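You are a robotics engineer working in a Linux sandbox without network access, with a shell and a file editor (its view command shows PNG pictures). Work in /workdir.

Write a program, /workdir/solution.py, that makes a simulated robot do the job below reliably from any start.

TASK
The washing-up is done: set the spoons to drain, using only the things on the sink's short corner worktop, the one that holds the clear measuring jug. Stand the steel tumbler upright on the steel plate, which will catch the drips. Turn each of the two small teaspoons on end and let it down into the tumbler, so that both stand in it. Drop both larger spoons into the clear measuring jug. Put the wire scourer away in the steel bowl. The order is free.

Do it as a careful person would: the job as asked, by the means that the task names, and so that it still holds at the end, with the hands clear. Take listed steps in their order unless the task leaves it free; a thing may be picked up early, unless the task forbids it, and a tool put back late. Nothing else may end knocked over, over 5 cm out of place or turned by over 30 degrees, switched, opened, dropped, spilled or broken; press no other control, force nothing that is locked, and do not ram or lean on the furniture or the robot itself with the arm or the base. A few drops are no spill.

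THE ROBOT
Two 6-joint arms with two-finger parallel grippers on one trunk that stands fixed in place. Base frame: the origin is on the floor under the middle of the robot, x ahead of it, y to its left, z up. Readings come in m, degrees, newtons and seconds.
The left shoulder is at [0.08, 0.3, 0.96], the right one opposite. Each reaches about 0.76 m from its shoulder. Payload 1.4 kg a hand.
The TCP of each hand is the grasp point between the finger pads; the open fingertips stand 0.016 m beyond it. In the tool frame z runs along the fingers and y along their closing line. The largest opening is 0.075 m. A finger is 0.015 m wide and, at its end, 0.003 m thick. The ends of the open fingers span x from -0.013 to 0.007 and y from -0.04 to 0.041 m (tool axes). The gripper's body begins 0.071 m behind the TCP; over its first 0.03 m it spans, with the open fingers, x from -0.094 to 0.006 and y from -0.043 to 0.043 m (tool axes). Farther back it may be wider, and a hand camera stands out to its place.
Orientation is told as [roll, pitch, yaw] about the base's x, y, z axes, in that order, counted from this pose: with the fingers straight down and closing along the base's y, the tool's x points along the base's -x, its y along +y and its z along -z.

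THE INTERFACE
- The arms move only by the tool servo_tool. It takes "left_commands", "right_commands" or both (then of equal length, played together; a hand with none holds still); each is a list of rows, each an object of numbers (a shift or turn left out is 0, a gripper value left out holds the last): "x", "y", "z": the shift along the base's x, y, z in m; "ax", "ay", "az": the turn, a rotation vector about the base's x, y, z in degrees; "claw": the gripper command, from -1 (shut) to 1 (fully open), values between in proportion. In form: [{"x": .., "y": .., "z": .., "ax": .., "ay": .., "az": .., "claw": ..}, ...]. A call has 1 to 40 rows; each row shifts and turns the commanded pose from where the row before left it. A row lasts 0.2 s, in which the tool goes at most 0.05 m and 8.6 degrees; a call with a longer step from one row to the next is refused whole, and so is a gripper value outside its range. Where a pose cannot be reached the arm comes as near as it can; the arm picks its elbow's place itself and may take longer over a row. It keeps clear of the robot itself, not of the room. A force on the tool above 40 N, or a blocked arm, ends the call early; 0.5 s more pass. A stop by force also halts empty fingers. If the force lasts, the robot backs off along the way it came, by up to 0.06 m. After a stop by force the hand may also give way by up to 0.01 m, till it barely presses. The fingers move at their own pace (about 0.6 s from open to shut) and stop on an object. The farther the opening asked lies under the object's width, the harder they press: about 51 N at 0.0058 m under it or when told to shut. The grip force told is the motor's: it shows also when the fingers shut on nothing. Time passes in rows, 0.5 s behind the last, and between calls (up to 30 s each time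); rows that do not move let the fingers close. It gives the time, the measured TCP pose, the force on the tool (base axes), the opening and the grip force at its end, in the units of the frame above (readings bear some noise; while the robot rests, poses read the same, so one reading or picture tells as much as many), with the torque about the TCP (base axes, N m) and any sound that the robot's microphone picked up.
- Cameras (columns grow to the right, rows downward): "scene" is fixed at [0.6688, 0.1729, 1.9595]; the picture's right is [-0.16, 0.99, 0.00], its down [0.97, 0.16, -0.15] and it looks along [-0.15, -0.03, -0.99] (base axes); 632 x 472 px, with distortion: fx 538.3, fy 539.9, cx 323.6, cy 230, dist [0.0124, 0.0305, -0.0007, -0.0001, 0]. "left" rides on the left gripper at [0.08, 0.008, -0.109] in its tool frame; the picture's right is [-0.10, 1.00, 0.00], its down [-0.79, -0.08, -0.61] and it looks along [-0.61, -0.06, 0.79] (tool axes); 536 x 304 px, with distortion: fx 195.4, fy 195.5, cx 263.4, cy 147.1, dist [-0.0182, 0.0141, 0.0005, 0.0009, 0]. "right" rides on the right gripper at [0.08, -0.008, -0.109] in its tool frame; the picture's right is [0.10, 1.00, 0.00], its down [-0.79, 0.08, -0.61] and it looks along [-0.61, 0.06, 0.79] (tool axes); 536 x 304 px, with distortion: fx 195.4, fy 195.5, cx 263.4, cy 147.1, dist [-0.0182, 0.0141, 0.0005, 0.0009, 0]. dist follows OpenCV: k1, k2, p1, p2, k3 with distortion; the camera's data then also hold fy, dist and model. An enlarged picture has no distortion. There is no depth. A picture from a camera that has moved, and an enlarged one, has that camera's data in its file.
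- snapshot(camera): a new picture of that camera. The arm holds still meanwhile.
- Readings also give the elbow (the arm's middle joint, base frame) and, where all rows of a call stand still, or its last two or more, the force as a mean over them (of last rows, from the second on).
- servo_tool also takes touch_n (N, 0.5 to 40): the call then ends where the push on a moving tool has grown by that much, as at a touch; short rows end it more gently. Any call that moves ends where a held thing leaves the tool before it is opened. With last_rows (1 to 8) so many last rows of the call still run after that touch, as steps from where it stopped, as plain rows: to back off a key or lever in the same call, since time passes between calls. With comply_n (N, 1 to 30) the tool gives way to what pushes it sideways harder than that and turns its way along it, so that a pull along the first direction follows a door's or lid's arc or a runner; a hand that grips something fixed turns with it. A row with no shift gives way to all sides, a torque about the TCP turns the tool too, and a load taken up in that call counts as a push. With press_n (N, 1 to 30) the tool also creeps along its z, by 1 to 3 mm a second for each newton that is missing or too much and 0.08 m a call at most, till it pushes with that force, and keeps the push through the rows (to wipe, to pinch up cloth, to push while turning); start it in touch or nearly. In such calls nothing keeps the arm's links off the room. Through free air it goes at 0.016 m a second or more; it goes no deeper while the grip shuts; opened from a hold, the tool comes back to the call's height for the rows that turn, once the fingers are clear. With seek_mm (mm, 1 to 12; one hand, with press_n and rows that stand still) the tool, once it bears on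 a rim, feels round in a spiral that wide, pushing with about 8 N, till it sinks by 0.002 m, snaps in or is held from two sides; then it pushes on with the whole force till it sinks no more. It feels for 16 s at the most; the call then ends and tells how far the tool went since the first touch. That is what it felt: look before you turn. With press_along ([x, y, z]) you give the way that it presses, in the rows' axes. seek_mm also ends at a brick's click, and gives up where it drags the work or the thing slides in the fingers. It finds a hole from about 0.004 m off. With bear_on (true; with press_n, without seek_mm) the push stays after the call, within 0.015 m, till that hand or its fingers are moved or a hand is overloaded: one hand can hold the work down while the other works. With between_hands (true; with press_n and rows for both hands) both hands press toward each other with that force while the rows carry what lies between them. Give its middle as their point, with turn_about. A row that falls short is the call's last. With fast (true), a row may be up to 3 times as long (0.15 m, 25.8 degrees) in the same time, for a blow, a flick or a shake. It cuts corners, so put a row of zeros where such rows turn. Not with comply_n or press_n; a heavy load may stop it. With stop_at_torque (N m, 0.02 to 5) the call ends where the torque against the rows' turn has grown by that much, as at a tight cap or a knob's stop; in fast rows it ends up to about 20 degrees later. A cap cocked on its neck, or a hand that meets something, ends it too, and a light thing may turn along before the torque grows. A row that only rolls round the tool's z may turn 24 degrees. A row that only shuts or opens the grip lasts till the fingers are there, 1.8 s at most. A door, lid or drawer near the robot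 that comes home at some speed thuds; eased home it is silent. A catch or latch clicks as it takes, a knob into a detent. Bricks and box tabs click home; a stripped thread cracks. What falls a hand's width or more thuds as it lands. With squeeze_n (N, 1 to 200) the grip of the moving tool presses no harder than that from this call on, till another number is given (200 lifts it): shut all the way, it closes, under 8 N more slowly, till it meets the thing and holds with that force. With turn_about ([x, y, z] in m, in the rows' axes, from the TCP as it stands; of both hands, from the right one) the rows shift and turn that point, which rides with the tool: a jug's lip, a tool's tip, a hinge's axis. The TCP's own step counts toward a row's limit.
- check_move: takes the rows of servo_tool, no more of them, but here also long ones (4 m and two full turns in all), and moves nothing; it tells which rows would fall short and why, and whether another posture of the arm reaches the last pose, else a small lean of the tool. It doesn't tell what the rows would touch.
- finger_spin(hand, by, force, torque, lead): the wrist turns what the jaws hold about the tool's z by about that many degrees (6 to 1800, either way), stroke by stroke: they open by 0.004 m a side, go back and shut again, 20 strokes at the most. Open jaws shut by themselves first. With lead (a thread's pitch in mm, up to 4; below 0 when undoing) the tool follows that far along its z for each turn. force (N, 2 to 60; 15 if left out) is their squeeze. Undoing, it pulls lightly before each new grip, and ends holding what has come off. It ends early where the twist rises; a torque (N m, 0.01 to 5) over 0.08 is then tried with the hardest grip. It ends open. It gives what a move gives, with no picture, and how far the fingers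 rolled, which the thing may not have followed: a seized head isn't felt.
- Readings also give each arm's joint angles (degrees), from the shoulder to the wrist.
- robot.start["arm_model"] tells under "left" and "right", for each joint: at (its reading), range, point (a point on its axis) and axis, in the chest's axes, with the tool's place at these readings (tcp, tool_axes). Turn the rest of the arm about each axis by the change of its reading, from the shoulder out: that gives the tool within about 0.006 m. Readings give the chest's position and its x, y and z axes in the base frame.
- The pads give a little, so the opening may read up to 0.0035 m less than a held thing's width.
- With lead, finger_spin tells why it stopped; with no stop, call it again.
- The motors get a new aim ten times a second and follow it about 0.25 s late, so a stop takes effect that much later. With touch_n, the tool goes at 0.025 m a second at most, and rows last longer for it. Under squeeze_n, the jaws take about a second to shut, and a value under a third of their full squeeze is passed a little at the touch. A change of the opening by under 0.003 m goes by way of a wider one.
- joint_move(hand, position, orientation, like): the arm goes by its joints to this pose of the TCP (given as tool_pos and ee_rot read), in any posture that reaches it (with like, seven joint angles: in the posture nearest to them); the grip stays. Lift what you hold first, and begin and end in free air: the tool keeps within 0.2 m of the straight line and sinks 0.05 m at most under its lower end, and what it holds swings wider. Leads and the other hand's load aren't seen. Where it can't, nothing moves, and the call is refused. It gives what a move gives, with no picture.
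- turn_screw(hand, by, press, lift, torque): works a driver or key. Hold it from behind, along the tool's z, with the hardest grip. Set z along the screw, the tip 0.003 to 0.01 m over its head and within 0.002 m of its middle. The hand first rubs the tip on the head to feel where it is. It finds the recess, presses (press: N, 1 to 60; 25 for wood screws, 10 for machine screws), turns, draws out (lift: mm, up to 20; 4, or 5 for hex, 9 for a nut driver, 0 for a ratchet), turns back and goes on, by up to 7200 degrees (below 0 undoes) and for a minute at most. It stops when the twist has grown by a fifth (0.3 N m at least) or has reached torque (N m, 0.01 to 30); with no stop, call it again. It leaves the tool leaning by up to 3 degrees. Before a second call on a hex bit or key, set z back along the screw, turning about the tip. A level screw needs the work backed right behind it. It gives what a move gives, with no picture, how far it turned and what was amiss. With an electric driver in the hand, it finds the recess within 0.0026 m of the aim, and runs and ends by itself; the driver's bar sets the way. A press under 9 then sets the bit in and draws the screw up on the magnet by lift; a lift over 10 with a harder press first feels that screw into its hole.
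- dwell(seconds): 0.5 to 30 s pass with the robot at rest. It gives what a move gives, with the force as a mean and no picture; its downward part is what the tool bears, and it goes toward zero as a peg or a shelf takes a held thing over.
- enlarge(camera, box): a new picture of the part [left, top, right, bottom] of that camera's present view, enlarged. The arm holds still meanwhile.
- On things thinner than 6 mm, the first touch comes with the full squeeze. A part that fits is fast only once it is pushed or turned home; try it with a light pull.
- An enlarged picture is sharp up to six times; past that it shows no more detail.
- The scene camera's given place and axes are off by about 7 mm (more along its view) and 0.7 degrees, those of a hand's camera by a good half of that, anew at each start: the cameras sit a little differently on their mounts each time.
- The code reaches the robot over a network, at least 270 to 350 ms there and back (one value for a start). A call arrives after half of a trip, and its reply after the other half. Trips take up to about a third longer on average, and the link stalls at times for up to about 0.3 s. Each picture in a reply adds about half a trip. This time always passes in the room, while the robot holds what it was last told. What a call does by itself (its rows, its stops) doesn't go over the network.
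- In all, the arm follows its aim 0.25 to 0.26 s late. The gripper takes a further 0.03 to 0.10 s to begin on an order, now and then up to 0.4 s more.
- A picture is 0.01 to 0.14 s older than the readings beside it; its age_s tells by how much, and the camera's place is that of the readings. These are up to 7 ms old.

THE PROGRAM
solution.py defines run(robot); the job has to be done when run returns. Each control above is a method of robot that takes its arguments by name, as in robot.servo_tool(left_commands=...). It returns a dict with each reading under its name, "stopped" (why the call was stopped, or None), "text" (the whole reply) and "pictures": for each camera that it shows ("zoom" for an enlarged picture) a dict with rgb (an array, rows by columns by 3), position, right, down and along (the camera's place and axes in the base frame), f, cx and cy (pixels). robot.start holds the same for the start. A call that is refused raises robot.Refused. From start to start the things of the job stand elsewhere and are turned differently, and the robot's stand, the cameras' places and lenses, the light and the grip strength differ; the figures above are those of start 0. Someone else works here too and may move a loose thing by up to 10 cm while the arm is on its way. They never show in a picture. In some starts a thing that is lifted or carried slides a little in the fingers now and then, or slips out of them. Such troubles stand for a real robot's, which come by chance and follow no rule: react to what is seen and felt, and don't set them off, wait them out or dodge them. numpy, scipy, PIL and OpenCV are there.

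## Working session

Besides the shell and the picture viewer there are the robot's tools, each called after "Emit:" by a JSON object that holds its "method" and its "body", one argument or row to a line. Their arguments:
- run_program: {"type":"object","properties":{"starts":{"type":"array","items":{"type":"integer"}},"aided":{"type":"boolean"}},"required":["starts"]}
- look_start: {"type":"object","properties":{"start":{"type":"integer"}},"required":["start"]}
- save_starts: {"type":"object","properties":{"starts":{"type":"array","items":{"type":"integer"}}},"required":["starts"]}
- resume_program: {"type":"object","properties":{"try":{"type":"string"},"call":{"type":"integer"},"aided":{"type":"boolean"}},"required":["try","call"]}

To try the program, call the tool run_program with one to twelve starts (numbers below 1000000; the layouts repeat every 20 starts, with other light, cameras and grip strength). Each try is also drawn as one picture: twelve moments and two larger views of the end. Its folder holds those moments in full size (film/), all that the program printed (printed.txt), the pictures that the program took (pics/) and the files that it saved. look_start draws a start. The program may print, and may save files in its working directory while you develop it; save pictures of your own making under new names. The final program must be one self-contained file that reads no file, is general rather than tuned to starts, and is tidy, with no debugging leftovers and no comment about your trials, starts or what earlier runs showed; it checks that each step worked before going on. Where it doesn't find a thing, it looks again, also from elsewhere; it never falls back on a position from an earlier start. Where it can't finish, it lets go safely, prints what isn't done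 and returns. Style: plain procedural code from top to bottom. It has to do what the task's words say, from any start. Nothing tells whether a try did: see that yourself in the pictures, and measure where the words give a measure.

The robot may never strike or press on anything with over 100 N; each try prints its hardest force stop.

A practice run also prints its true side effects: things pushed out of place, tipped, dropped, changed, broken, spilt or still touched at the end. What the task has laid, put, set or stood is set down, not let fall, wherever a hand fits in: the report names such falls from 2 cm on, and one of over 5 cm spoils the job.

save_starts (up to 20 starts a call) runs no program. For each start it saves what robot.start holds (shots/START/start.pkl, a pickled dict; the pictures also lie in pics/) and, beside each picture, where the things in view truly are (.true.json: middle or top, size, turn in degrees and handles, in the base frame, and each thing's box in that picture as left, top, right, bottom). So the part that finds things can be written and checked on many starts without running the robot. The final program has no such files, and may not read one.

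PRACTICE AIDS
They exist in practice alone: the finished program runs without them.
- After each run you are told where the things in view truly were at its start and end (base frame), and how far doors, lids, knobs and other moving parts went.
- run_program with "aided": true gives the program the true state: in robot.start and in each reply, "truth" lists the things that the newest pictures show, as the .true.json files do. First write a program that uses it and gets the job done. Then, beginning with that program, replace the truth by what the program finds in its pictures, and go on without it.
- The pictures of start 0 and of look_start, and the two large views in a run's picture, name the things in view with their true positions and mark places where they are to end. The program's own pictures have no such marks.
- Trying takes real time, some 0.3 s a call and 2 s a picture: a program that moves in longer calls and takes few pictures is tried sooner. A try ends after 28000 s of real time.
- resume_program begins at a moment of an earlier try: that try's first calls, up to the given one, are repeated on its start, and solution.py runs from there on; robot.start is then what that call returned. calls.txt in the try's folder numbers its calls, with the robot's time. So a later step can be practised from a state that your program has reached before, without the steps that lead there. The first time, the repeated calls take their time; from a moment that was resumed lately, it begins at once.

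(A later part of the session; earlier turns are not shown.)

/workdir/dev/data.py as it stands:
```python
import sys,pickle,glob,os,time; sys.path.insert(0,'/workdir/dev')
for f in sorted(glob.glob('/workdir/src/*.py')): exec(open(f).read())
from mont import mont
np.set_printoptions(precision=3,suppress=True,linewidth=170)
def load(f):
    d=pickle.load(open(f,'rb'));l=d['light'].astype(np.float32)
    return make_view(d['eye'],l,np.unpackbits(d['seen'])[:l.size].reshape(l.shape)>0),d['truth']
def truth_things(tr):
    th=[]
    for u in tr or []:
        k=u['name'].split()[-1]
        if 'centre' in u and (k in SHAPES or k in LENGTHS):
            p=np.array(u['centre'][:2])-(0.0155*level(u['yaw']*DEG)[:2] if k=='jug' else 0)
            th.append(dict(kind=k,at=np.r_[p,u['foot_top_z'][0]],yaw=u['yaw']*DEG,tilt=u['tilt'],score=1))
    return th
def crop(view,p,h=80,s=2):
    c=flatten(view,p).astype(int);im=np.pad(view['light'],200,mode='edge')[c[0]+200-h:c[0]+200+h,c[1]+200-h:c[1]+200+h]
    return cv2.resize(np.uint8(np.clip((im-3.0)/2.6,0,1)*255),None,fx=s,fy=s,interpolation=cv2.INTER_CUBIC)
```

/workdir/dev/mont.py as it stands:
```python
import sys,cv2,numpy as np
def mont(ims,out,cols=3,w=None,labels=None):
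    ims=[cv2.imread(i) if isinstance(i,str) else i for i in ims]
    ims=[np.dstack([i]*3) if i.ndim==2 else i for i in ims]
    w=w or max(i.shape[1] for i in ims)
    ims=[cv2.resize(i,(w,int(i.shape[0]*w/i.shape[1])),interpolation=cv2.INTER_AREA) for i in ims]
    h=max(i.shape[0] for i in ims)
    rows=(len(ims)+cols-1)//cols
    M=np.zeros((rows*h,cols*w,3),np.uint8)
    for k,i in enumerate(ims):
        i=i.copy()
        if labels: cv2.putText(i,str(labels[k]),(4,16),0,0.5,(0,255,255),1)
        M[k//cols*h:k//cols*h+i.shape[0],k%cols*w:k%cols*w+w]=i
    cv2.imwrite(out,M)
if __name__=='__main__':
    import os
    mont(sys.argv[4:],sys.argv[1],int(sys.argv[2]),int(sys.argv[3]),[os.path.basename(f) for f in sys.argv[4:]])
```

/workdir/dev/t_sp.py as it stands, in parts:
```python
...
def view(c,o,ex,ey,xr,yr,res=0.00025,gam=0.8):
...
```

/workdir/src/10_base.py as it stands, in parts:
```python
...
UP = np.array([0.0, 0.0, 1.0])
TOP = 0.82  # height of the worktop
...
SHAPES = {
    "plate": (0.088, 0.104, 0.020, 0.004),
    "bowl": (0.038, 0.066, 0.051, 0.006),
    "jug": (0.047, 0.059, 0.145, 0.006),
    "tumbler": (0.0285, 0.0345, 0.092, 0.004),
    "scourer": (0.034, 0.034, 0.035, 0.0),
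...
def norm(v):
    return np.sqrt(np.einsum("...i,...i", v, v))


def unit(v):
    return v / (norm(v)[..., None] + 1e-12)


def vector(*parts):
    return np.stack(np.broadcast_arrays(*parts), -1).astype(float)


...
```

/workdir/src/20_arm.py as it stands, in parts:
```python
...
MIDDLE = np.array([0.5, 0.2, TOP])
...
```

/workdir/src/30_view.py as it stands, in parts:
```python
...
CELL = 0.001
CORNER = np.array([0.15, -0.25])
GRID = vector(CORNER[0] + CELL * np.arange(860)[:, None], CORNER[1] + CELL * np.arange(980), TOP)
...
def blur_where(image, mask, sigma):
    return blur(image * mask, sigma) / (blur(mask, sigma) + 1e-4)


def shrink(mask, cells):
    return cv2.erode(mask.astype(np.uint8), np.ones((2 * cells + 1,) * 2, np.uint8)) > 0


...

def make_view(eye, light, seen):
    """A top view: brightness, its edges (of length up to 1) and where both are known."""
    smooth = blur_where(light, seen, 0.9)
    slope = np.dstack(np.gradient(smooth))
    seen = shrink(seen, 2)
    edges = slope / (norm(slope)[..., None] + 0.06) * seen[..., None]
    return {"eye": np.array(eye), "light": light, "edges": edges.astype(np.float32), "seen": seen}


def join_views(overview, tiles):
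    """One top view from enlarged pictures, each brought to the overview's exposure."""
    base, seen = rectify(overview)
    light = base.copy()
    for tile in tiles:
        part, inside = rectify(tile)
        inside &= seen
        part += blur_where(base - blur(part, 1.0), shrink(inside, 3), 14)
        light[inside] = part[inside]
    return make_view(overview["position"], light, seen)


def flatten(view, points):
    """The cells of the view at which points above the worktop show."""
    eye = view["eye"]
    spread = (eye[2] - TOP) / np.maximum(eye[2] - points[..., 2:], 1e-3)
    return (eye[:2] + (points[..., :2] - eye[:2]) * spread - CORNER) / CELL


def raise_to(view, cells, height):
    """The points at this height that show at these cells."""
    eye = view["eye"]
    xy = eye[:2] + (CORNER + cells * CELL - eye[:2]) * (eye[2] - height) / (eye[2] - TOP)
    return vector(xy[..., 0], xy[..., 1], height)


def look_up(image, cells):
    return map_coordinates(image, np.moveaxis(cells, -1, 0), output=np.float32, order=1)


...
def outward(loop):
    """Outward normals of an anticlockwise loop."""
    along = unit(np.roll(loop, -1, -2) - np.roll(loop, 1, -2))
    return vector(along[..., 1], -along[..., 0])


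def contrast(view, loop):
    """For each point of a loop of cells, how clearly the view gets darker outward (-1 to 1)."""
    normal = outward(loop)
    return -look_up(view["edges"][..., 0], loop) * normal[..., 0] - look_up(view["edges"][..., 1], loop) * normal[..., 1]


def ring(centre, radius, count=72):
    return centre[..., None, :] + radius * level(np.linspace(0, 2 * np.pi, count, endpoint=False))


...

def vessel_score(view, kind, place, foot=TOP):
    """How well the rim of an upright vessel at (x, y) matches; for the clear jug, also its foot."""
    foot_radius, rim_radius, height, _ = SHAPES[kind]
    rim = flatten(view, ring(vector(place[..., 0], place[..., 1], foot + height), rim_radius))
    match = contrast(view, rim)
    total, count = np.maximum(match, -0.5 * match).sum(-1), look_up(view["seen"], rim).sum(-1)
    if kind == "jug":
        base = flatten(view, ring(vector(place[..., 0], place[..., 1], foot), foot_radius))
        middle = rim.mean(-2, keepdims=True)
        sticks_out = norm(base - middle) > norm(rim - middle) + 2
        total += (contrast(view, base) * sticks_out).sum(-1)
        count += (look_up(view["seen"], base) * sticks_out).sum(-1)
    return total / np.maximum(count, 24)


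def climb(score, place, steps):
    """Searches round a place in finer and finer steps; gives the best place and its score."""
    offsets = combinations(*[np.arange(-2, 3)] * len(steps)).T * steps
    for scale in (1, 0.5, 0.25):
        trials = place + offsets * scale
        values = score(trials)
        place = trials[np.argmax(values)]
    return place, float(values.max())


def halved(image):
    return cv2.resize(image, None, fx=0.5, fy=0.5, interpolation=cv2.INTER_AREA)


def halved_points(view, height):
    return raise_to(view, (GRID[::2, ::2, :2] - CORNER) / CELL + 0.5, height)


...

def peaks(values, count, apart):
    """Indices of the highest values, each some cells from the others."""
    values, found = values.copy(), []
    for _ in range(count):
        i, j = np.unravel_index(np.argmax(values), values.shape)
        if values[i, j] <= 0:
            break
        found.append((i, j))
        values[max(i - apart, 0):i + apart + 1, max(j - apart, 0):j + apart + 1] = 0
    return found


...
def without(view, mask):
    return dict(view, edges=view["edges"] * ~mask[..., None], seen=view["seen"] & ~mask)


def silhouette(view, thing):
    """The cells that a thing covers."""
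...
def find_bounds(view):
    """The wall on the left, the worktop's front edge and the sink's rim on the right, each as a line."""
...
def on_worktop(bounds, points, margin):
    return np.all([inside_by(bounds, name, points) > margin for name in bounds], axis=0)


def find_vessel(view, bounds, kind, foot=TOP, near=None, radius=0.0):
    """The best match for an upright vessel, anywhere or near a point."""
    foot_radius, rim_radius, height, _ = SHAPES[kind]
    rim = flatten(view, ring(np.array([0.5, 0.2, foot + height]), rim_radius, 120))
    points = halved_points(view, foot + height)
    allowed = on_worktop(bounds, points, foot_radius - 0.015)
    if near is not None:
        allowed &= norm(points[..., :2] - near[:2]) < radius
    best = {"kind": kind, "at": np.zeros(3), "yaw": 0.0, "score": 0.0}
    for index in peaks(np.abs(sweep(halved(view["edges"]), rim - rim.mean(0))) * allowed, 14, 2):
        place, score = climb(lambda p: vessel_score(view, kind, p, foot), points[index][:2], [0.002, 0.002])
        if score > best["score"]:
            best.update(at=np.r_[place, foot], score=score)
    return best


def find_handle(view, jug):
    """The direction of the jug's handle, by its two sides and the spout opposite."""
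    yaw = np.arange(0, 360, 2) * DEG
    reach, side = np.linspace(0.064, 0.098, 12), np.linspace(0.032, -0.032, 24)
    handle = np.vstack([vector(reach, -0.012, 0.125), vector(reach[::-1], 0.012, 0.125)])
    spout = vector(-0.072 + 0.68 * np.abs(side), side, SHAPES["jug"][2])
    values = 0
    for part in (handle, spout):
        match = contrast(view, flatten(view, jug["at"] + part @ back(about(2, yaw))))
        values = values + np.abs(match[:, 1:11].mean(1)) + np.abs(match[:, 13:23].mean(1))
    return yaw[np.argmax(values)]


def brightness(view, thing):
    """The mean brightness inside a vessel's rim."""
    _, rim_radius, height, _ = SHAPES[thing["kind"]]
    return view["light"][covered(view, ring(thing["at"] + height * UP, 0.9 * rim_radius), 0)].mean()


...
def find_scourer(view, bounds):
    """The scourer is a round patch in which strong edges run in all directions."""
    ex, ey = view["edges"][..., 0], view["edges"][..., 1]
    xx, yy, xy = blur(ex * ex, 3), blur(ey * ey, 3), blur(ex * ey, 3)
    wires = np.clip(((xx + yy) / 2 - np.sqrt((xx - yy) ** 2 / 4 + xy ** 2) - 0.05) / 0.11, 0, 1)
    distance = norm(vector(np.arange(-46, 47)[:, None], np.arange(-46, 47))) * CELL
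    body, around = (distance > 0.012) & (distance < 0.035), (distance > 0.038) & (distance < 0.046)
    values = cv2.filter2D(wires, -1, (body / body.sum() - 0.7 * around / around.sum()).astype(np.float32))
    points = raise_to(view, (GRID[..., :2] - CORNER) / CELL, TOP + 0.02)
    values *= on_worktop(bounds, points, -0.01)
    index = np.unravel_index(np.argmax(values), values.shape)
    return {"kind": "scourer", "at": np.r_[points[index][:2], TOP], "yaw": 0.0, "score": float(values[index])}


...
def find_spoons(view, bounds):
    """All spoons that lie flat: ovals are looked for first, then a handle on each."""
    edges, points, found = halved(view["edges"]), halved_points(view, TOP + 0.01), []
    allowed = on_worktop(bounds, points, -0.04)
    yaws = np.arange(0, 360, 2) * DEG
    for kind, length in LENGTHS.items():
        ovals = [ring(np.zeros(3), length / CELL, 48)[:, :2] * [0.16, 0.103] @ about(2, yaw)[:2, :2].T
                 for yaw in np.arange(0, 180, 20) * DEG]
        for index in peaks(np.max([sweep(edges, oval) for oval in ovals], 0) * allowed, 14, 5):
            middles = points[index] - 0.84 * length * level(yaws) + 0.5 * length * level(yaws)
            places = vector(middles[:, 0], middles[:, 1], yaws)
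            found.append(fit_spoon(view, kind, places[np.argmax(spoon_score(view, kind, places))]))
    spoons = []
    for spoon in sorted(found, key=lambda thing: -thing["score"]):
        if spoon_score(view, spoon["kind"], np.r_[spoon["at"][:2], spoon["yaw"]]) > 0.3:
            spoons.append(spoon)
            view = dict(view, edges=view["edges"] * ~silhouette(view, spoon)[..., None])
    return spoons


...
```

View /workdir/view/a.png

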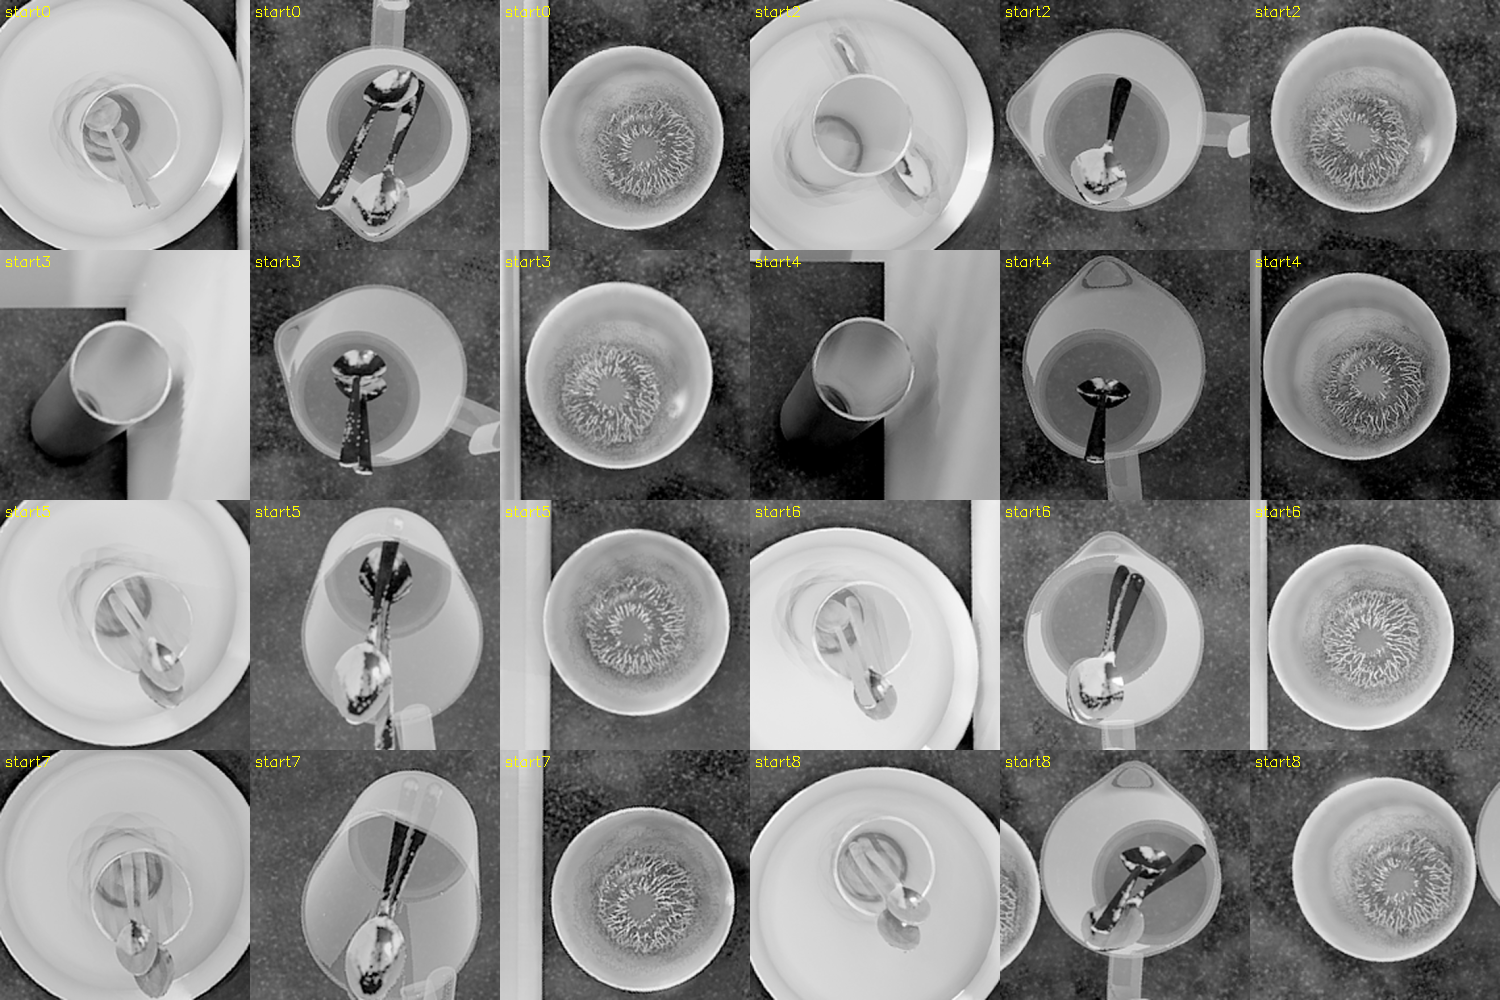

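```bash
cd /workdir; python3 - <<'E'
s=open('src/30_view.py').read()
def rep(a,b,new):
    global s
    i=s.index(a);j=s.index(b,i);s=s[:i]+new+s[j:]
rep('def make_view','def join_views','''def make_view(eye, light, seen):
    """A top view: brightness, its edges and thin bright lines (both up to 1 in length), and where they are known.

    An edge points up the slope. A line is given by its normal, with the angle doubled.
    """
    smooth = blur_where(light, seen, 0.9)
    slope = np.dstack(np.gradient(smooth))
    (xx, xy), (_, yy) = np.gradient(slope[..., 0]), np.gradient(slope[..., 1])
    seen, bend = shrink(seen, 2), np.dstack([yy - xx, -2 * xy])
    return {"eye": np.array(eye), "light": light, "seen": seen,
            "edges": slope / (norm(slope)[..., None] + 0.06) * seen[..., None],
            "lines": bend / (norm(bend)[..., None] + 0.008) * seen[..., None]}


''')
rep('def contrast','def ring','''def doubled(v):
    """Directions with their angles doubled, so that opposite ones become equal."""
    return np.stack([v[..., 0] ** 2 - v[..., 1] ** 2, 2 * v[..., 0] * v[..., 1]], -1)


def agreement(field, loop, directions):
    return sum(look_up(field[..., k], loop) * directions[..., k] for k in (0, 1))


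def contrast(view, loop):
    """For each point of a loop of cells, how clearly the view gets darker outward (-1 to 1)."""
    return agreement(view["edges"], loop, -outward(loop))


''')
rep('def vessel_score','def climb','''def rim_of(view, kind, place, foot):
    """The cells of an upright vessel's rim; for the tumbler, of the gleam along its middle."""
    _, radius, height, _ = SHAPES[kind]
    return flatten(view, ring(vector(place[..., 0], place[..., 1], foot + height), radius - 0.001 * (kind == "tumbler"), 96))


def vessel_score(view, kind, place, foot=TOP):
    """How well the rim of an upright vessel at (x, y) matches; for the clear jug, also its foot."""
    rim = rim_of(view, kind, place, foot)
    match = agreement(view["lines"], rim, doubled(outward(rim))) if kind == "tumbler" else contrast(view, rim)
    total = (match if kind == "tumbler" else np.maximum(match, -0.5 * match)).sum(-1)
    count = look_up(view["seen"], rim).sum(-1)
    if kind == "jug":
        base = flatten(view, ring(vector(place[..., 0], place[..., 1], foot), SHAPES[kind][0]))
        middle = rim.mean(-2, keepdims=True)
        sticks_out = norm(base - middle) > norm(rim - middle).max(-1, keepdims=True) + 2
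        total += (contrast(view, base) * sticks_out).sum(-1)
        count += (look_up(view["seen"], base) * sticks_out).sum(-1)
    return total / np.maximum(count, 45)


''')
rep('def halved(','def peaks','''def cell_points(view, height):
    """For each cell, the point at this height that shows there."""
    return raise_to(view, (GRID[..., :2] - CORNER) / CELL, height)


def sweep(field, loop, directions):
    """The mean agreement of a field with directions along a loop round (0, 0), for the loop shifted to each cell."""
    cells = np.rint(loop).astype(int)
    reach = np.abs(cells).max()
    kernel = np.zeros((2 * reach + 1, 2 * reach + 1, 2), np.float32)
    np.add.at(kernel, tuple((cells + reach).T), directions / len(loop))
    return sum(cv2.filter2D(field[..., k], -1, kernel[..., k], borderType=cv2.BORDER_CONSTANT) for k in (0, 1))


''')
s=s.replace('''    return dict(view, edges=view["edges"] * ~mask[..., None], seen=view["seen"] & ~mask)''','''    keep = ~mask[..., None]
    return dict(view, edges=view["edges"] * keep, lines=view["lines"] * keep, seen=view["seen"] & ~mask)''')
rep('def find_vessel','def find_handle','''def find_vessel(view, bounds, kind, foot=TOP, near=None, radius=0.0):
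    """The best match for an upright vessel, anywhere or near a point."""
    rim = rim_of(view, kind, MIDDLE, foot)
    points = cell_points(view, foot + SHAPES[kind][2])
    allowed = on_worktop(bounds, points, SHAPES[kind][0] - 0.02)
    if near is not None:
        allowed &= norm(points[..., :2] - near[:2]) < radius
    values = sweep(view["lines"] if kind == "tumbler" else doubled(view["edges"]), rim - rim.mean(0), doubled(outward(rim)))
    best = {"kind": kind, "at": np.zeros(3), "yaw": 0.0, "score": 0.0}
    for index in peaks(values * allowed, 8, 3):
        place, score = climb(lambda p: vessel_score(view, kind, p, foot), points[index][:2], [0.0012, 0.0012])
        if score > best["score"]:
            best.update(at=np.r_[place, foot], score=score)
    return best


''')
s=s.replace("    points = raise_to(view, (GRID[..., :2] - CORNER) / CELL, TOP + 0.02)\n","    points = cell_points(view, TOP + 0.02)\n")
s=s.replace('''    edges, points, found = halved(view["edges"]), halved_points(view, TOP + 0.01), []
''','''    edges = cv2.resize(view["edges"], None, fx=0.5, fy=0.5, interpolation=cv2.INTER_AREA)
    points, found = cell_points(view, TOP + 0.01)[::2, ::2], []
''').replace("ring(np.zeros(3), length / CELL, 48)","ring(np.zeros(3), length / CELL / 2, 48)").replace("sweep(edges, oval) for","sweep(edges, oval, -outward(oval)) for")
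open('src/30_view.py','w').write(s)
E
cat > dev/t_ves.py <<'E'
exec(open('dev/data.py').read())
for f in sorted(glob.glob('dev/data/*')):
    v,tr=load(f);th=truth_things(tr);b=find_bounds(v);o=f[9:-4];t0=time.time()
    for k in ('plate','bowl','jug','tumbler'):
        t=[t for t in th if t['kind']==k][0];foot=max(t['at'][2],TOP)
        a=find_vessel(v,b,k,foot,t['at'],0.035)
        g=find_vessel(without(v,silhouette(v,a)),b,k,foot)
        other=min(th,key=lambda u:norm(u['at'][:2]-g['at'][:2]))['kind']
        e=(a['at']-t['at'])[:2]*1000
        if k=='plate': off=e
        o+=f" | {k[:3]} {a['score']:.2f} {e[0]-off[0]:3.0f},{e[1]-off[1]:3.0f} x {g['score']:.2f} {other[:3]}"
        if k in('bowl','jug'): o+=f" b{brightness(v,a):.2f}"
    print(o,'%.1f'%(time.time()-t0))
E
python3 dev/t_ves.py
```

```text
005_start20_004 | pla 0.72   0,  0 x 0.32 jug | bow 0.54   1,  2 x 0.71 jug b4.84 | jug 0.68  -0,  2 x 0.37 bow b4.54 | tum 0.70  -1,  1 x 0.34 spo 2.9
005_start23_004 | pla 0.67   0,  0 x 0.30 bow | bow 0.67   7, -4 x 0.60 jug b4.75 | jug 0.56   6, -1 x 0.40 bow b4.44 | tum 0.53  -3, -5 x 0.32 bow 2.8
005_start27_004 | pla 0.84   0,  0 x 0.29 bow | bow 0.59  -2,  1 x 0.63 jug b5.01 | jug 0.57  -3, -1 x 0.49 bow b4.78 | tum 0.93   0,  2 x 0.36 spo 3.1
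005_start33_004 | pla 0.88   0,  0 x 0.32 tea | bow 0.85   1,  2 x 0.52 jug b4.97 | jug 0.52   1, -1 x 0.50 bow b4.76 | tum 0.81   1,  1 x 0.35 bow 3.0
006_start40_004 | pla 0.45   0,  0 x 0.54 pla | bow 0.49  -2, -4 x 0.70 jug b4.79 | jug 0.67  -3, -3 x 0.33 bow b4.49 | tum 0.33  14,-21 x 0.64 tum 2.7
007_start41_004 | pla 0.55   0,  0 x 0.32 spo | bow 0.60  -0,  0 x 0.54 jug b4.68 | jug 0.48  -4,  1 x 0.36 bow b4.46 | tum 0.67  -1,  1 x 0.35 bow 2.5
007_start42_004 | pla 0.48   0,  0 x 0.43 pla | bow 0.52  -3, -4 x 0.66 jug b4.91 | jug 0.63  -4, -2 x 0.47 bow b4.65 | tum 0.30  18,-10 x 0.80 tum 3.0
008_start1_003 | pla 0.79   0,  0 x 0.32 spo | bow 0.68  -5,  2 x 0.51 jug b4.91 | jug 0.43  -5,  3 x 0.34 bow b4.61 | tum 0.73   1,  3 x 0.35 tea 2.9
008_start1_154 | pla 0.74   0,  0 x 0.30 spo | bow 0.65  -6,  2 x 0.49 spo b4.54 | jug 0.43  -5,  3 x 0.32 bow b4.61 | tum 0.33 -38, -5 x 0.46 tea 2.9
009_start0_003 | pla 0.85   0,  0 x 0.31 spo | bow 0.85   2,  5 x 0.64 jug b4.82 | jug 0.70   0,  3 x 0.42 bow b4.58 | tum 0.93   1,  0 x 0.34 bow 3.0
009_start0_186 | pla 0.85   0,  0 x 0.33 spo | bow 0.85   2,  5 x 0.66 spo b4.51 | jug 0.71  -1,  2 x 0.42 sco b4.48 | tum 0.66  -0,  1 x 0.33 bow 3.1
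009_start2_003 | pla 0.90   0,  0 x 0.32 bow | bow 0.74  -3,  4 x 0.73 jug b4.80 | jug 0.69  -3,  4 x 0.42 bow b4.52 | tum 0.85   1,  3 x 0.32 bow 2.8
009_start2_145 | pla 0.90   0,  0 x 0.29 sco | bow 0.75  -3,  4 x 0.73 jug b4.50 | jug 0.68  -3,  2 x 0.42 sco b4.51 | tum 0.66  -1,  2 x 0.31 spo 2.9
009_start3_003 | pla 0.70   0,  0 x 0.32 bow | bow 0.56   1, -4 x 0.68 jug b4.85 | jug 0.63   3,  1 x 0.38 bow b4.54 | tum 0.58  -2, -0 x 0.35 bow 2.9
009_start3_134 | pla 0.70   0,  0 x 0.32 bow | bow 0.57   1, -4 x 0.65 jug b4.57 | jug 0.60   3,  1 x 0.38 sco b4.45 | tum 0.58  -2, -0 x 0.30 jug 2.6
009_start4_003 | pla 0.81   0,  0 x 0.32 bow | bow 0.55  -1,  2 x 0.58 jug b4.50 | jug 0.58   2,  1 x 0.42 bow b4.19 | tum 0.44  -1,  2 x 0.38 bow 2.5
009_start4_152 | pla 0.81   0,  0 x 0.32 bow | bow 0.57  -3, -2 x 0.59 jug b4.26 | jug 0.55   2,  1 x 0.43 bow b4.13 | tum 0.45  -1,  2 x 0.32 tea 2.7
009_start5_003 | pla 0.65   0,  0 x 0.30 tea | bow 0.57  -2,  1 x 0.58 jug b4.94 | jug 0.52  -3, -1 x 0.36 bow b4.69 | tum 0.57  -0,  3 x 0.32 spo 2.8
009_start5_167 | pla 0.59   0,  0 x 0.31 spo | bow 0.57  -2,  1 x 0.56 spo b4.55 | jug 0.52  -3, -1 x 0.35 bow b4.59 | tum 0.32 -15,-26 x 0.32 jug 2.7
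009_start6_003 | pla 0.85   0,  0 x 0.30 sco | bow 0.59   1,  2 x 0.70 jug b5.05 | jug 0.70   2,  1 x 0.51 bow b4.75 | tum 0.88   0, -1 x 0.34 spo 3.0
009_start6_189 | pla 0.85   0,  0 x 0.30 spo | bow 0.58   1,  2 x 0.70 spo b4.73 | jug 0.70   2,  1 x 0.51 sco b4.68 | tum 0.47  -1,  2 x 0.29 jug 2.8
009_start7_003 | pla 0.87   0,  0 x 0.28 sco | bow 0.86  -2,  3 x 0.56 jug b4.83 | jug 0.49  -1, -1 x 0.39 bow b4.54 | tum 0.88   0, -1 x 0.34 tea 2.5
009_start7_161 | pla 0.86   0,  0 x 0.28 bow | bow 0.86  -2,  3 x 0.54 spo b4.47 | jug 0.48  -2, -0 x 0.39 bow b4.51 | tum 0.40  -0, -1 x 0.32 bow 2.6
009_start8_003 | pla 0.90   0,  0 x 0.30 sco | bow 0.85   2,  3 x 0.63 jug b4.91 | jug 0.61   3,  3 x 0.47 bow b4.59 | tum 0.83   3, -1 x 0.36 bow 2.6
009_start8_172 | pla 0.90   0,  0 x 0.34 spo | bow 0.85   2,  3 x 0.64 jug b4.66 | jug 0.62   4,  3 x 0.47 sco b4.50 | tum 0.70   0, -0 x 0.33 jug 2.9
```

```bash
cd /workdir; python3 - <<'E'
exec(open('dev/data.py').read())
ims=[]
for n in ('008_start1_154','009_start5_167','009_start7_161','009_start4_003'):
    v,tr=load(f'dev/data/{n}.pkl');th=truth_things(tr);b=find_bounds(v)
    t=[t for t in th if t['kind']=='tumbler'][0];p=[t for t in th if t['kind']=='plate'][0]
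    off=find_vessel(v,b,'plate')['at']-p['at'];at=t['at']+off
    a=find_vessel(v,b,'tumbler',at[2],at,0.006);print(a['score'],a['at']-at)
    c=flatten(v,at+0.092*UP).astype(int);h=55;sl=np.s_[c[0]-h:c[0]+h,c[1]-h:c[1]+h]
    l=v['light'][sl];ims.append(cv2.resize(np.uint8(np.clip((l-np.median(l))/0.6+.5,0,1)*255),None,fx=3.4,fy=3.4,interpolation=cv2.INTER_CUBIC))
    n=doubled(unit(vector(np.arange(-h,h)[:,None],np.arange(-h,h))))
    ims.append(cv2.resize(np.uint8(((v['lines'][sl]*n).sum(-1)+1)*127),None,fx=3.4,fy=3.4,interpolation=cv2.INTER_NEAREST))
mont(ims,'view/a.png',4)
E
```

```text
0.3090970847630874 [ 0.001 -0.     0.   ]
0.24944308863124218 [-0.002 -0.002  0.   ]
0.4002420892063589 [-0.    -0.001  0.   ]
0.4436941498016576 [-0.001  0.002  0.   ]
```

View /workdir/view/a.png

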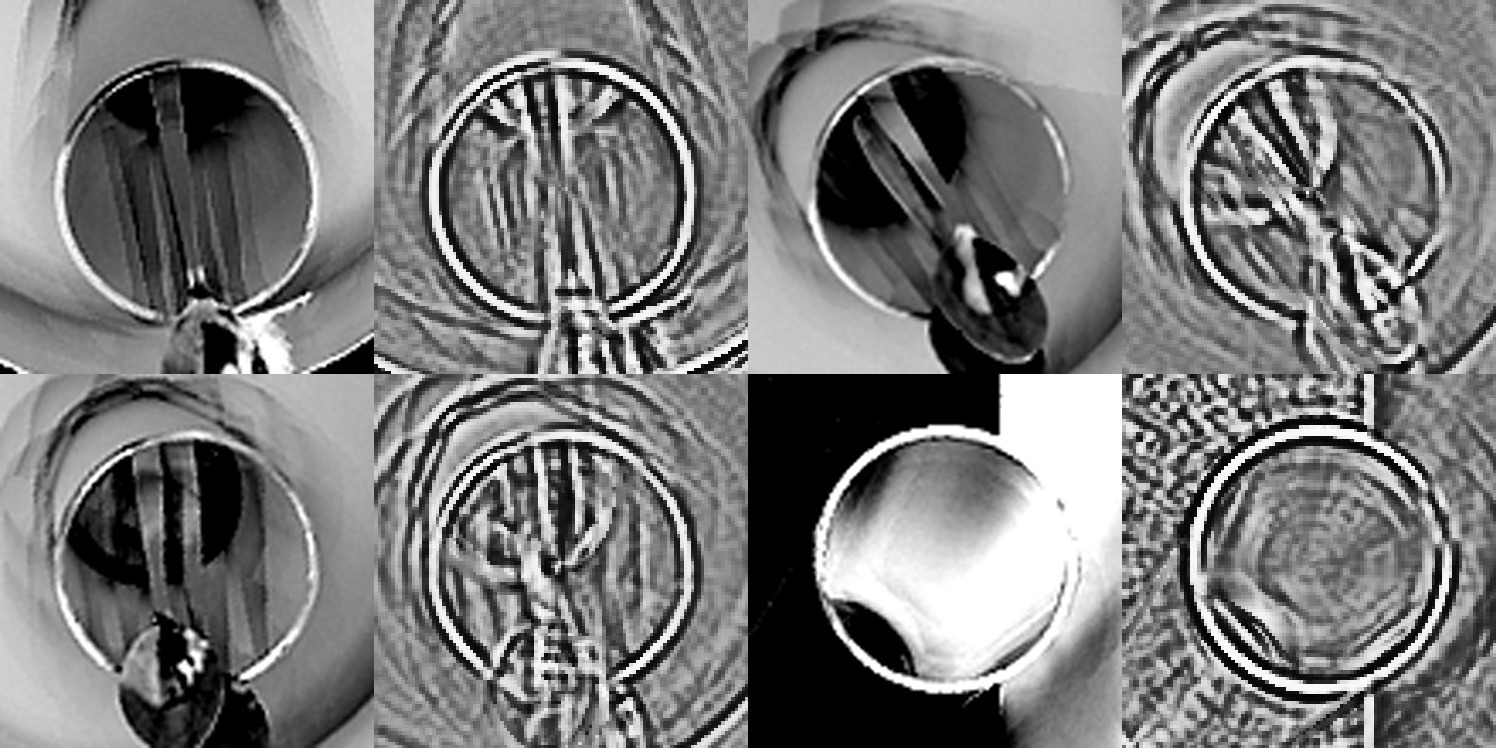

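```bash
cd /workdir && wc -l src/*.py && cat src/10_base.py src/20_arm.py
```

```text
  119 src/10_base.py
  173 src/20_arm.py
  337 src/30_view.py
  125 src/40_sight.py
  282 src/50_plan.py
   97 src/60_job.py
 1133 total
"""Sets the spoons to drain.

The scene camera's enlarged pictures are joined into a top view of the worktop, in which the things are
found by their outlines. The hand cameras are located on that view by the worktop's speckle, and this
calibrates the arms. Grasps and releases are chosen for reach and clearance. Every round begins with a
new look, so whatever was moved or dropped meanwhile is dealt with where it then is.
"""
import itertools

import cv2
import numpy as np
from scipy.ndimage import map_coordinates
from scipy.optimize import least_squares
from scipy.spatial.transform import Rotation

# Lengths are in m and angles in radians. A pose is a pair (position, rotation matrix).
DEG = np.pi / 180
UP = np.array([0.0, 0.0, 1.0])
TOP = 0.82  # height of the worktop

# Round things: radius at the foot, radius at the rim, height, thickness of the floor.
SHAPES = {
    "plate": (0.088, 0.104, 0.020, 0.004),
    "bowl": (0.038, 0.066, 0.051, 0.006),
    "jug": (0.047, 0.059, 0.145, 0.006),
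    "tumbler": (0.0285, 0.0345, 0.092, 0.004),
    "scourer": (0.034, 0.034, 0.035, 0.0),
}
# Spoons: length, and half width and height along it from the handle's end, as shares of the length.
LENGTHS = {"spoon": 0.189, "teaspoon": 0.140}
SPOON_WIDTH = ([0, 0.01, 0.03, 0.06, 0.2, 0.4, 0.62, 0.67, 0.70, 0.74, 0.79, 0.84, 0.90, 0.95, 0.98, 1],
               [0.005, 0.02, 0.032, 0.034, 0.031, 0.022, 0.0145, 0.017, 0.04, 0.075, 0.097, 0.103, 0.092, 0.065,
                0.04, 0.012])
SPOON_HEIGHT = ([0, 0.1, 0.2, 0.365, 0.5, 0.64, 0.7, 0.84, 1],
                [0.03, 0.015, 0.02, 0.05, 0.078, 0.098, 0.09, 0.065, 0.035])


# ---------------------------------------------------------------- geometry

def norm(v):
    return np.sqrt(np.einsum("...i,...i", v, v))


def unit(v):
    return v / (norm(v)[..., None] + 1e-12)


def vector(*parts):
    return np.stack(np.broadcast_arrays(*parts), -1).astype(float)


def level(angle):
    """The horizontal direction at this angle."""
    return vector(np.cos(angle), np.sin(angle), 0.0)


def bearing(v):
    return np.arctan2(v[..., 1], v[..., 0])


def combinations(*choices):
    """One array for each of the choices, holding all their combinations."""
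    return np.array(list(itertools.product(*choices)), float).T


def about(axis, angle):
    """Rotations about the x, y or z axis (0, 1, 2)."""
    i, j = (axis + 1) % 3, (axis + 2) % 3
    R = np.zeros(np.shape(angle) + (3, 3))
    R[..., axis, axis] = 1
    R[..., i, i] = R[..., j, j] = np.cos(angle)
    R[..., j, i] = np.sin(angle)
    R[..., i, j] = -np.sin(angle)
    return R


def turn(rotation_vector):
    return Rotation.from_rotvec(rotation_vector).as_matrix()


def turn_of(R):
    return Rotation.from_matrix(R).as_rotvec()


def back(R):
    return np.swapaxes(R, -1, -2)


def apply(R, v):
    return (R @ np.asarray(v, float)[..., None])[..., 0]


def attitude(heading, pitch, roll=0.0):
    """The tool pointing along the heading and by pitch below the horizontal."""
    return about(2, heading) @ about(1, np.pi / 2 + pitch) @ about(2, roll)


def camera_axes(picture):
    u, _, v = np.linalg.svd(np.array([picture["right"], picture["down"], picture["along"]]).T)
    return u @ v


def posed(picture, position, axes):
    """The same picture, taken from another place."""
    return dict(picture, position=position, right=axes[:, 0], down=axes[:, 1], along=axes[:, 2])


def project(picture, points):
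    """Columns and rows at which the points show."""
    rel = points - picture["position"]
    depth = np.maximum(rel @ picture["along"], 1e-3)
    x, y = np.clip(rel @ picture["right"] / depth, -3, 3), np.clip(rel @ picture["down"] / depth, -3, 3)
    k1, k2, p1, p2, k3 = picture.get("dist", np.zeros(5))
    r2 = x * x + y * y
    gain = 1 + r2 * (k1 + r2 * (k2 + r2 * k3))
    x, y = x * gain + 2 * p1 * x * y + p2 * (r2 + 2 * x * x), y * gain + p1 * (r2 + 2 * y * y) + 2 * p2 * x * y
    return vector(picture["f"] * x + picture["cx"], picture.get("fy", picture["f"]) * y + picture["cy"])


# ---------------------------------------------------------------- the arms

SHOULDERS = {"left": np.array([0.06, 0.3, 0.96]), "right": np.array([0.06, -0.3, 0.96])}
UPPER_ARM, FOREARM, WRIST, HAND = np.array([[0, 0, 0.264], [-0.06, 0, 0.245], [0, 0, 0.0739], [0.044, 0, 0.1664]])
JOINT_RANGES = np.array([[-85, -80, 24, -80, -78, -108], [85, 112, 168, 80, 78, 108]]) * DEG
WIDEST = 0.075
# How far the true arm may differ from its readings: the joints' zeros, the wrist's sag, the tool's shift and
# turn, and the shift, turn and scale of the top view about its middle.
ERROR_SIZES = np.r_[np.array([1, 1, 1.5, 5, 1, 4, 0.6]) * DEG, [0.008] * 3, [0.007] * 3, [0.025] * 3, [0.012] * 3, 0.01]
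MIDDLE = np.array([0.5, 0.2, TOP])


def links(side, q):
    """The elbow, the wrist and the tool's pose for joint angles."""
    swing = about(2, q[..., 0])
    upper, fore, wrist = (swing @ about(1, q[..., 1:end].sum(-1)) for end in (2, 3, 4))
    hand = wrist @ about(0, -q[..., 4]) @ about(2, q[..., 5])
    elbow = SHOULDERS[side] + swing @ [0.02, 0, 0] + upper @ UPPER_ARM
    knuckle = elbow + fore @ FOREARM
    return elbow, knuckle, (knuckle + wrist @ WRIST + hand @ HAND, hand)


def solve_joints(side, pose):
    """Joint angles for a pose; out of reach they come with the elbow stretched beyond its range."""
    position, R = pose
    wrist = position - R @ HAND - SHOULDERS[side]
    swing = bearing(wrist)
    local = about(2, -swing) @ R
    pitch = np.arctan2(local[..., 0, 2], local[..., 2, 2]) % (2 * np.pi)
    out, up = norm(wrist[..., :2]) - 0.02 - WRIST[2] * np.sin(pitch), wrist[..., 2] - WRIST[2] * np.cos(pitch)
    a, b = norm(UPPER_ARM), norm(FOREARM)
    bend = np.arccos(np.clip((out ** 2 + up ** 2 - a ** 2 - b ** 2) / (2 * a * b), -1, 1))
    lean = np.arctan2(out, up) - np.arctan2(b * np.sin(bend), a + b * np.cos(bend))
    elbow = bend + np.arctan2(-FOREARM[0], FOREARM[2])
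    return vector(swing, lean, elbow, pitch - lean - elbow, np.arcsin(np.clip(local[..., 1, 2], -1, 1)),
                  np.arctan2(local[..., 1, 0], local[..., 1, 1]))


def spare_range(q):
    """The angle by which the joint nearest to its limit is short of it."""
    return np.minimum(q - JOINT_RANGES[0], JOINT_RANGES[1] - q).min(-1)


def joint_errors(errors, q):
    return errors[:6] + errors[6] * np.sin(q[..., 1:4].sum(-1, keepdims=True)) * np.eye(6)[3]


def pose_at(arm, q):
    """Where the tool is in the top view's frame when the joints read q."""
    errors = arm["errors"]
    position, R = links(arm["side"], q + joint_errors(errors, q))[2]
    tilt = turn(errors[16:19])
    position = MIDDLE + errors[13:16] + (1 + errors[19]) * (position + R @ errors[7:10] - MIDDLE) @ tilt.T
    return position, tilt @ R @ turn(errors[10:13])


def camera_at(arm, q):
    position, R = pose_at(arm, q)
    return position + (1 + arm["errors"][19]) * R @ arm["mount"][0], R @ arm["mount"][1]


def joints_for(arm, pose):
    """The inverse of pose_at."""
    errors = arm["errors"]
    tilt = turn(errors[16:19])
    R = tilt.T @ pose[1] @ turn(errors[10:13]).T
    position = MIDDLE + (pose[0] - MIDDLE - errors[13:16]) @ tilt / (1 + errors[19]) - R @ errors[7:10]
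    q = solve_joints(arm["side"], (position, R))
    return q - joint_errors(errors, q)


def tool_pose(arm):
    return pose_at(arm, arm["joints"])


def read_pose(reply, side):
    R = Rotation.from_euler("xyz", reply[side + "_ee_rot"], degrees=True).as_matrix() @ about(1, np.pi)
    return np.array(reply[side + "_tool_pos"]), R


def read_arm(arm, reply):
    """The joint angles are worked out from the tool's pose, which is told more finely."""
    arm["joints"] = solve_joints(arm["side"], read_pose(reply, arm["side"]))
    arm["opening"] = reply[arm["side"] + "_gripper_width"]


def make_arm(robot, side):
    arm = {"robot": robot, "side": side, "errors": np.zeros(len(ERROR_SIZES)), "sightings": []}
    read_arm(arm, robot.start)
    arm["aim"], arm["friction"] = arm["joints"], 0
    picture, (position, R) = robot.start["pictures"][side], read_pose(robot.start, side)
    arm["mount"] = (R.T @ (picture["position"] - position), R.T @ camera_axes(picture))
    return arm


def around_shoulder(arm, heading, distance, height, pitch, roll=0.0):
    """A pose that points away from the shoulder; its angles are given in degrees."""
    position = SHOULDERS[arm["side"]] + distance * level(heading * DEG)
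    return np.r_[position[:2], height], attitude(heading * DEG, pitch * DEG, roll * DEG)


# ---------------------------------------------------------------- moving

FAST, STEADY, SLOW = 0.04, 0.024, 0.008  # the longest step of a row
FRICTION = np.array([0.15, 0.7, 0.3, 0.3, 0.25, 0.25]) * DEG


def servo(arm, rows, **options):
    """Plays rows. A call that is cut short raises RuntimeError."""
    for first in range(0, len(rows), 40):
        reply = arm["robot"].servo_tool(**{arm["side"] + "_commands": rows[first:first + 40]}, **options)
        read_arm(arm, reply)
        if reply["stopped"]:
            arm["aim"], arm["friction"] = arm["joints"], 0
            raise RuntimeError(f"the {arm['side']} arm stopped: {reply['stopped']}")


def steps_of(arm, path):
    """The shifts and turns of the tool from each point of a path of joint angles to the next."""
    positions, R = links(arm["side"], path)[2]
    return np.diff(positions, axis=0), turn_of(R[1:] @ back(R[:-1]))


def friction_along(path):
    """By how much the joints trail their aim at the end of a path."""
    return FRICTION * np.clip((path[-1] - path[len(path) // 2]) / (0.2 * DEG), -1, 1)


def follow(arm, path, step):
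    """Moves the aim along a path of joint angles, starting and ending softly."""
    path = np.vstack([arm["aim"], path])
    shifts, turns = steps_of(arm, path)
    done = np.r_[0, np.cumsum(np.maximum(norm(shifts) / step, norm(turns) / min(7.5 * DEG, step / 0.2)) + 1e-6)]
    time = np.linspace(0, 1, int(1.3 * done[-1]) + 2)
    share = 0.5 * time + 0.5 * time ** 2 * (3 - 2 * time)
    shifts, turns = steps_of(arm, vector(*(np.interp(share * done[-1], done, angles) for angles in path.T)))
    arm["aim"], arm["friction"] = path[-1], friction_along(path)
    servo(arm, [dict(zip(("x", "y", "z", "ax", "ay", "az"), row)) for row in np.c_[shifts, turns / DEG].tolist()])


def set_opening(arm, opening, **options):
    servo(arm, [{"claw": float(2 * opening / WIDEST - 1)}, {}, {}], **options)


def through(*stations, count=24):
    """A path of joint angles with straight stretches between the stations."""
    return np.vstack([np.linspace(a, b, count) for a, b in zip(stations, stations[1:])])


def straight(start, end, count=12):
    """Poses on the straight line between two poses, or between each pair of many."""
    share = np.linspace(0, 1, count).reshape((-1,) + (1,) * start[0].ndim)
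    turns = share * turn_of(end[1] @ back(start[1]))
    return (start[0] + share * (end[0] - start[0]),
            turn(turns.reshape(-1, 3)).reshape(turns.shape + (3,)) @ start[1])


def slide_to(arm, pose, step):
    """Moves the tool straight to a pose, allowing for the joints' lag behind their aim."""
    path = joints_for(arm, straight(tool_pose(arm), pose))
    if spare_range(path[-1]) < -4 * DEG:
        raise RuntimeError("a pose is out of reach")
    lag = arm["aim"] - arm["joints"] - arm["friction"] + friction_along(path)
    follow(arm, path + np.clip(lag, -2.5 * DEG, 2.5 * DEG), step)
    arm["friction"] = friction_along(path)


def settle(arm, pose, tolerance, tries=4):
    """Corrects the aim until the tool is at the pose, within a tolerance along each of the tool's axes."""
    for _ in range(tries):
        if np.all(np.abs((pose[0] - tool_pose(arm)[0]) @ pose[1]) < tolerance):
            break
        slide_to(arm, pose, SLOW)
```

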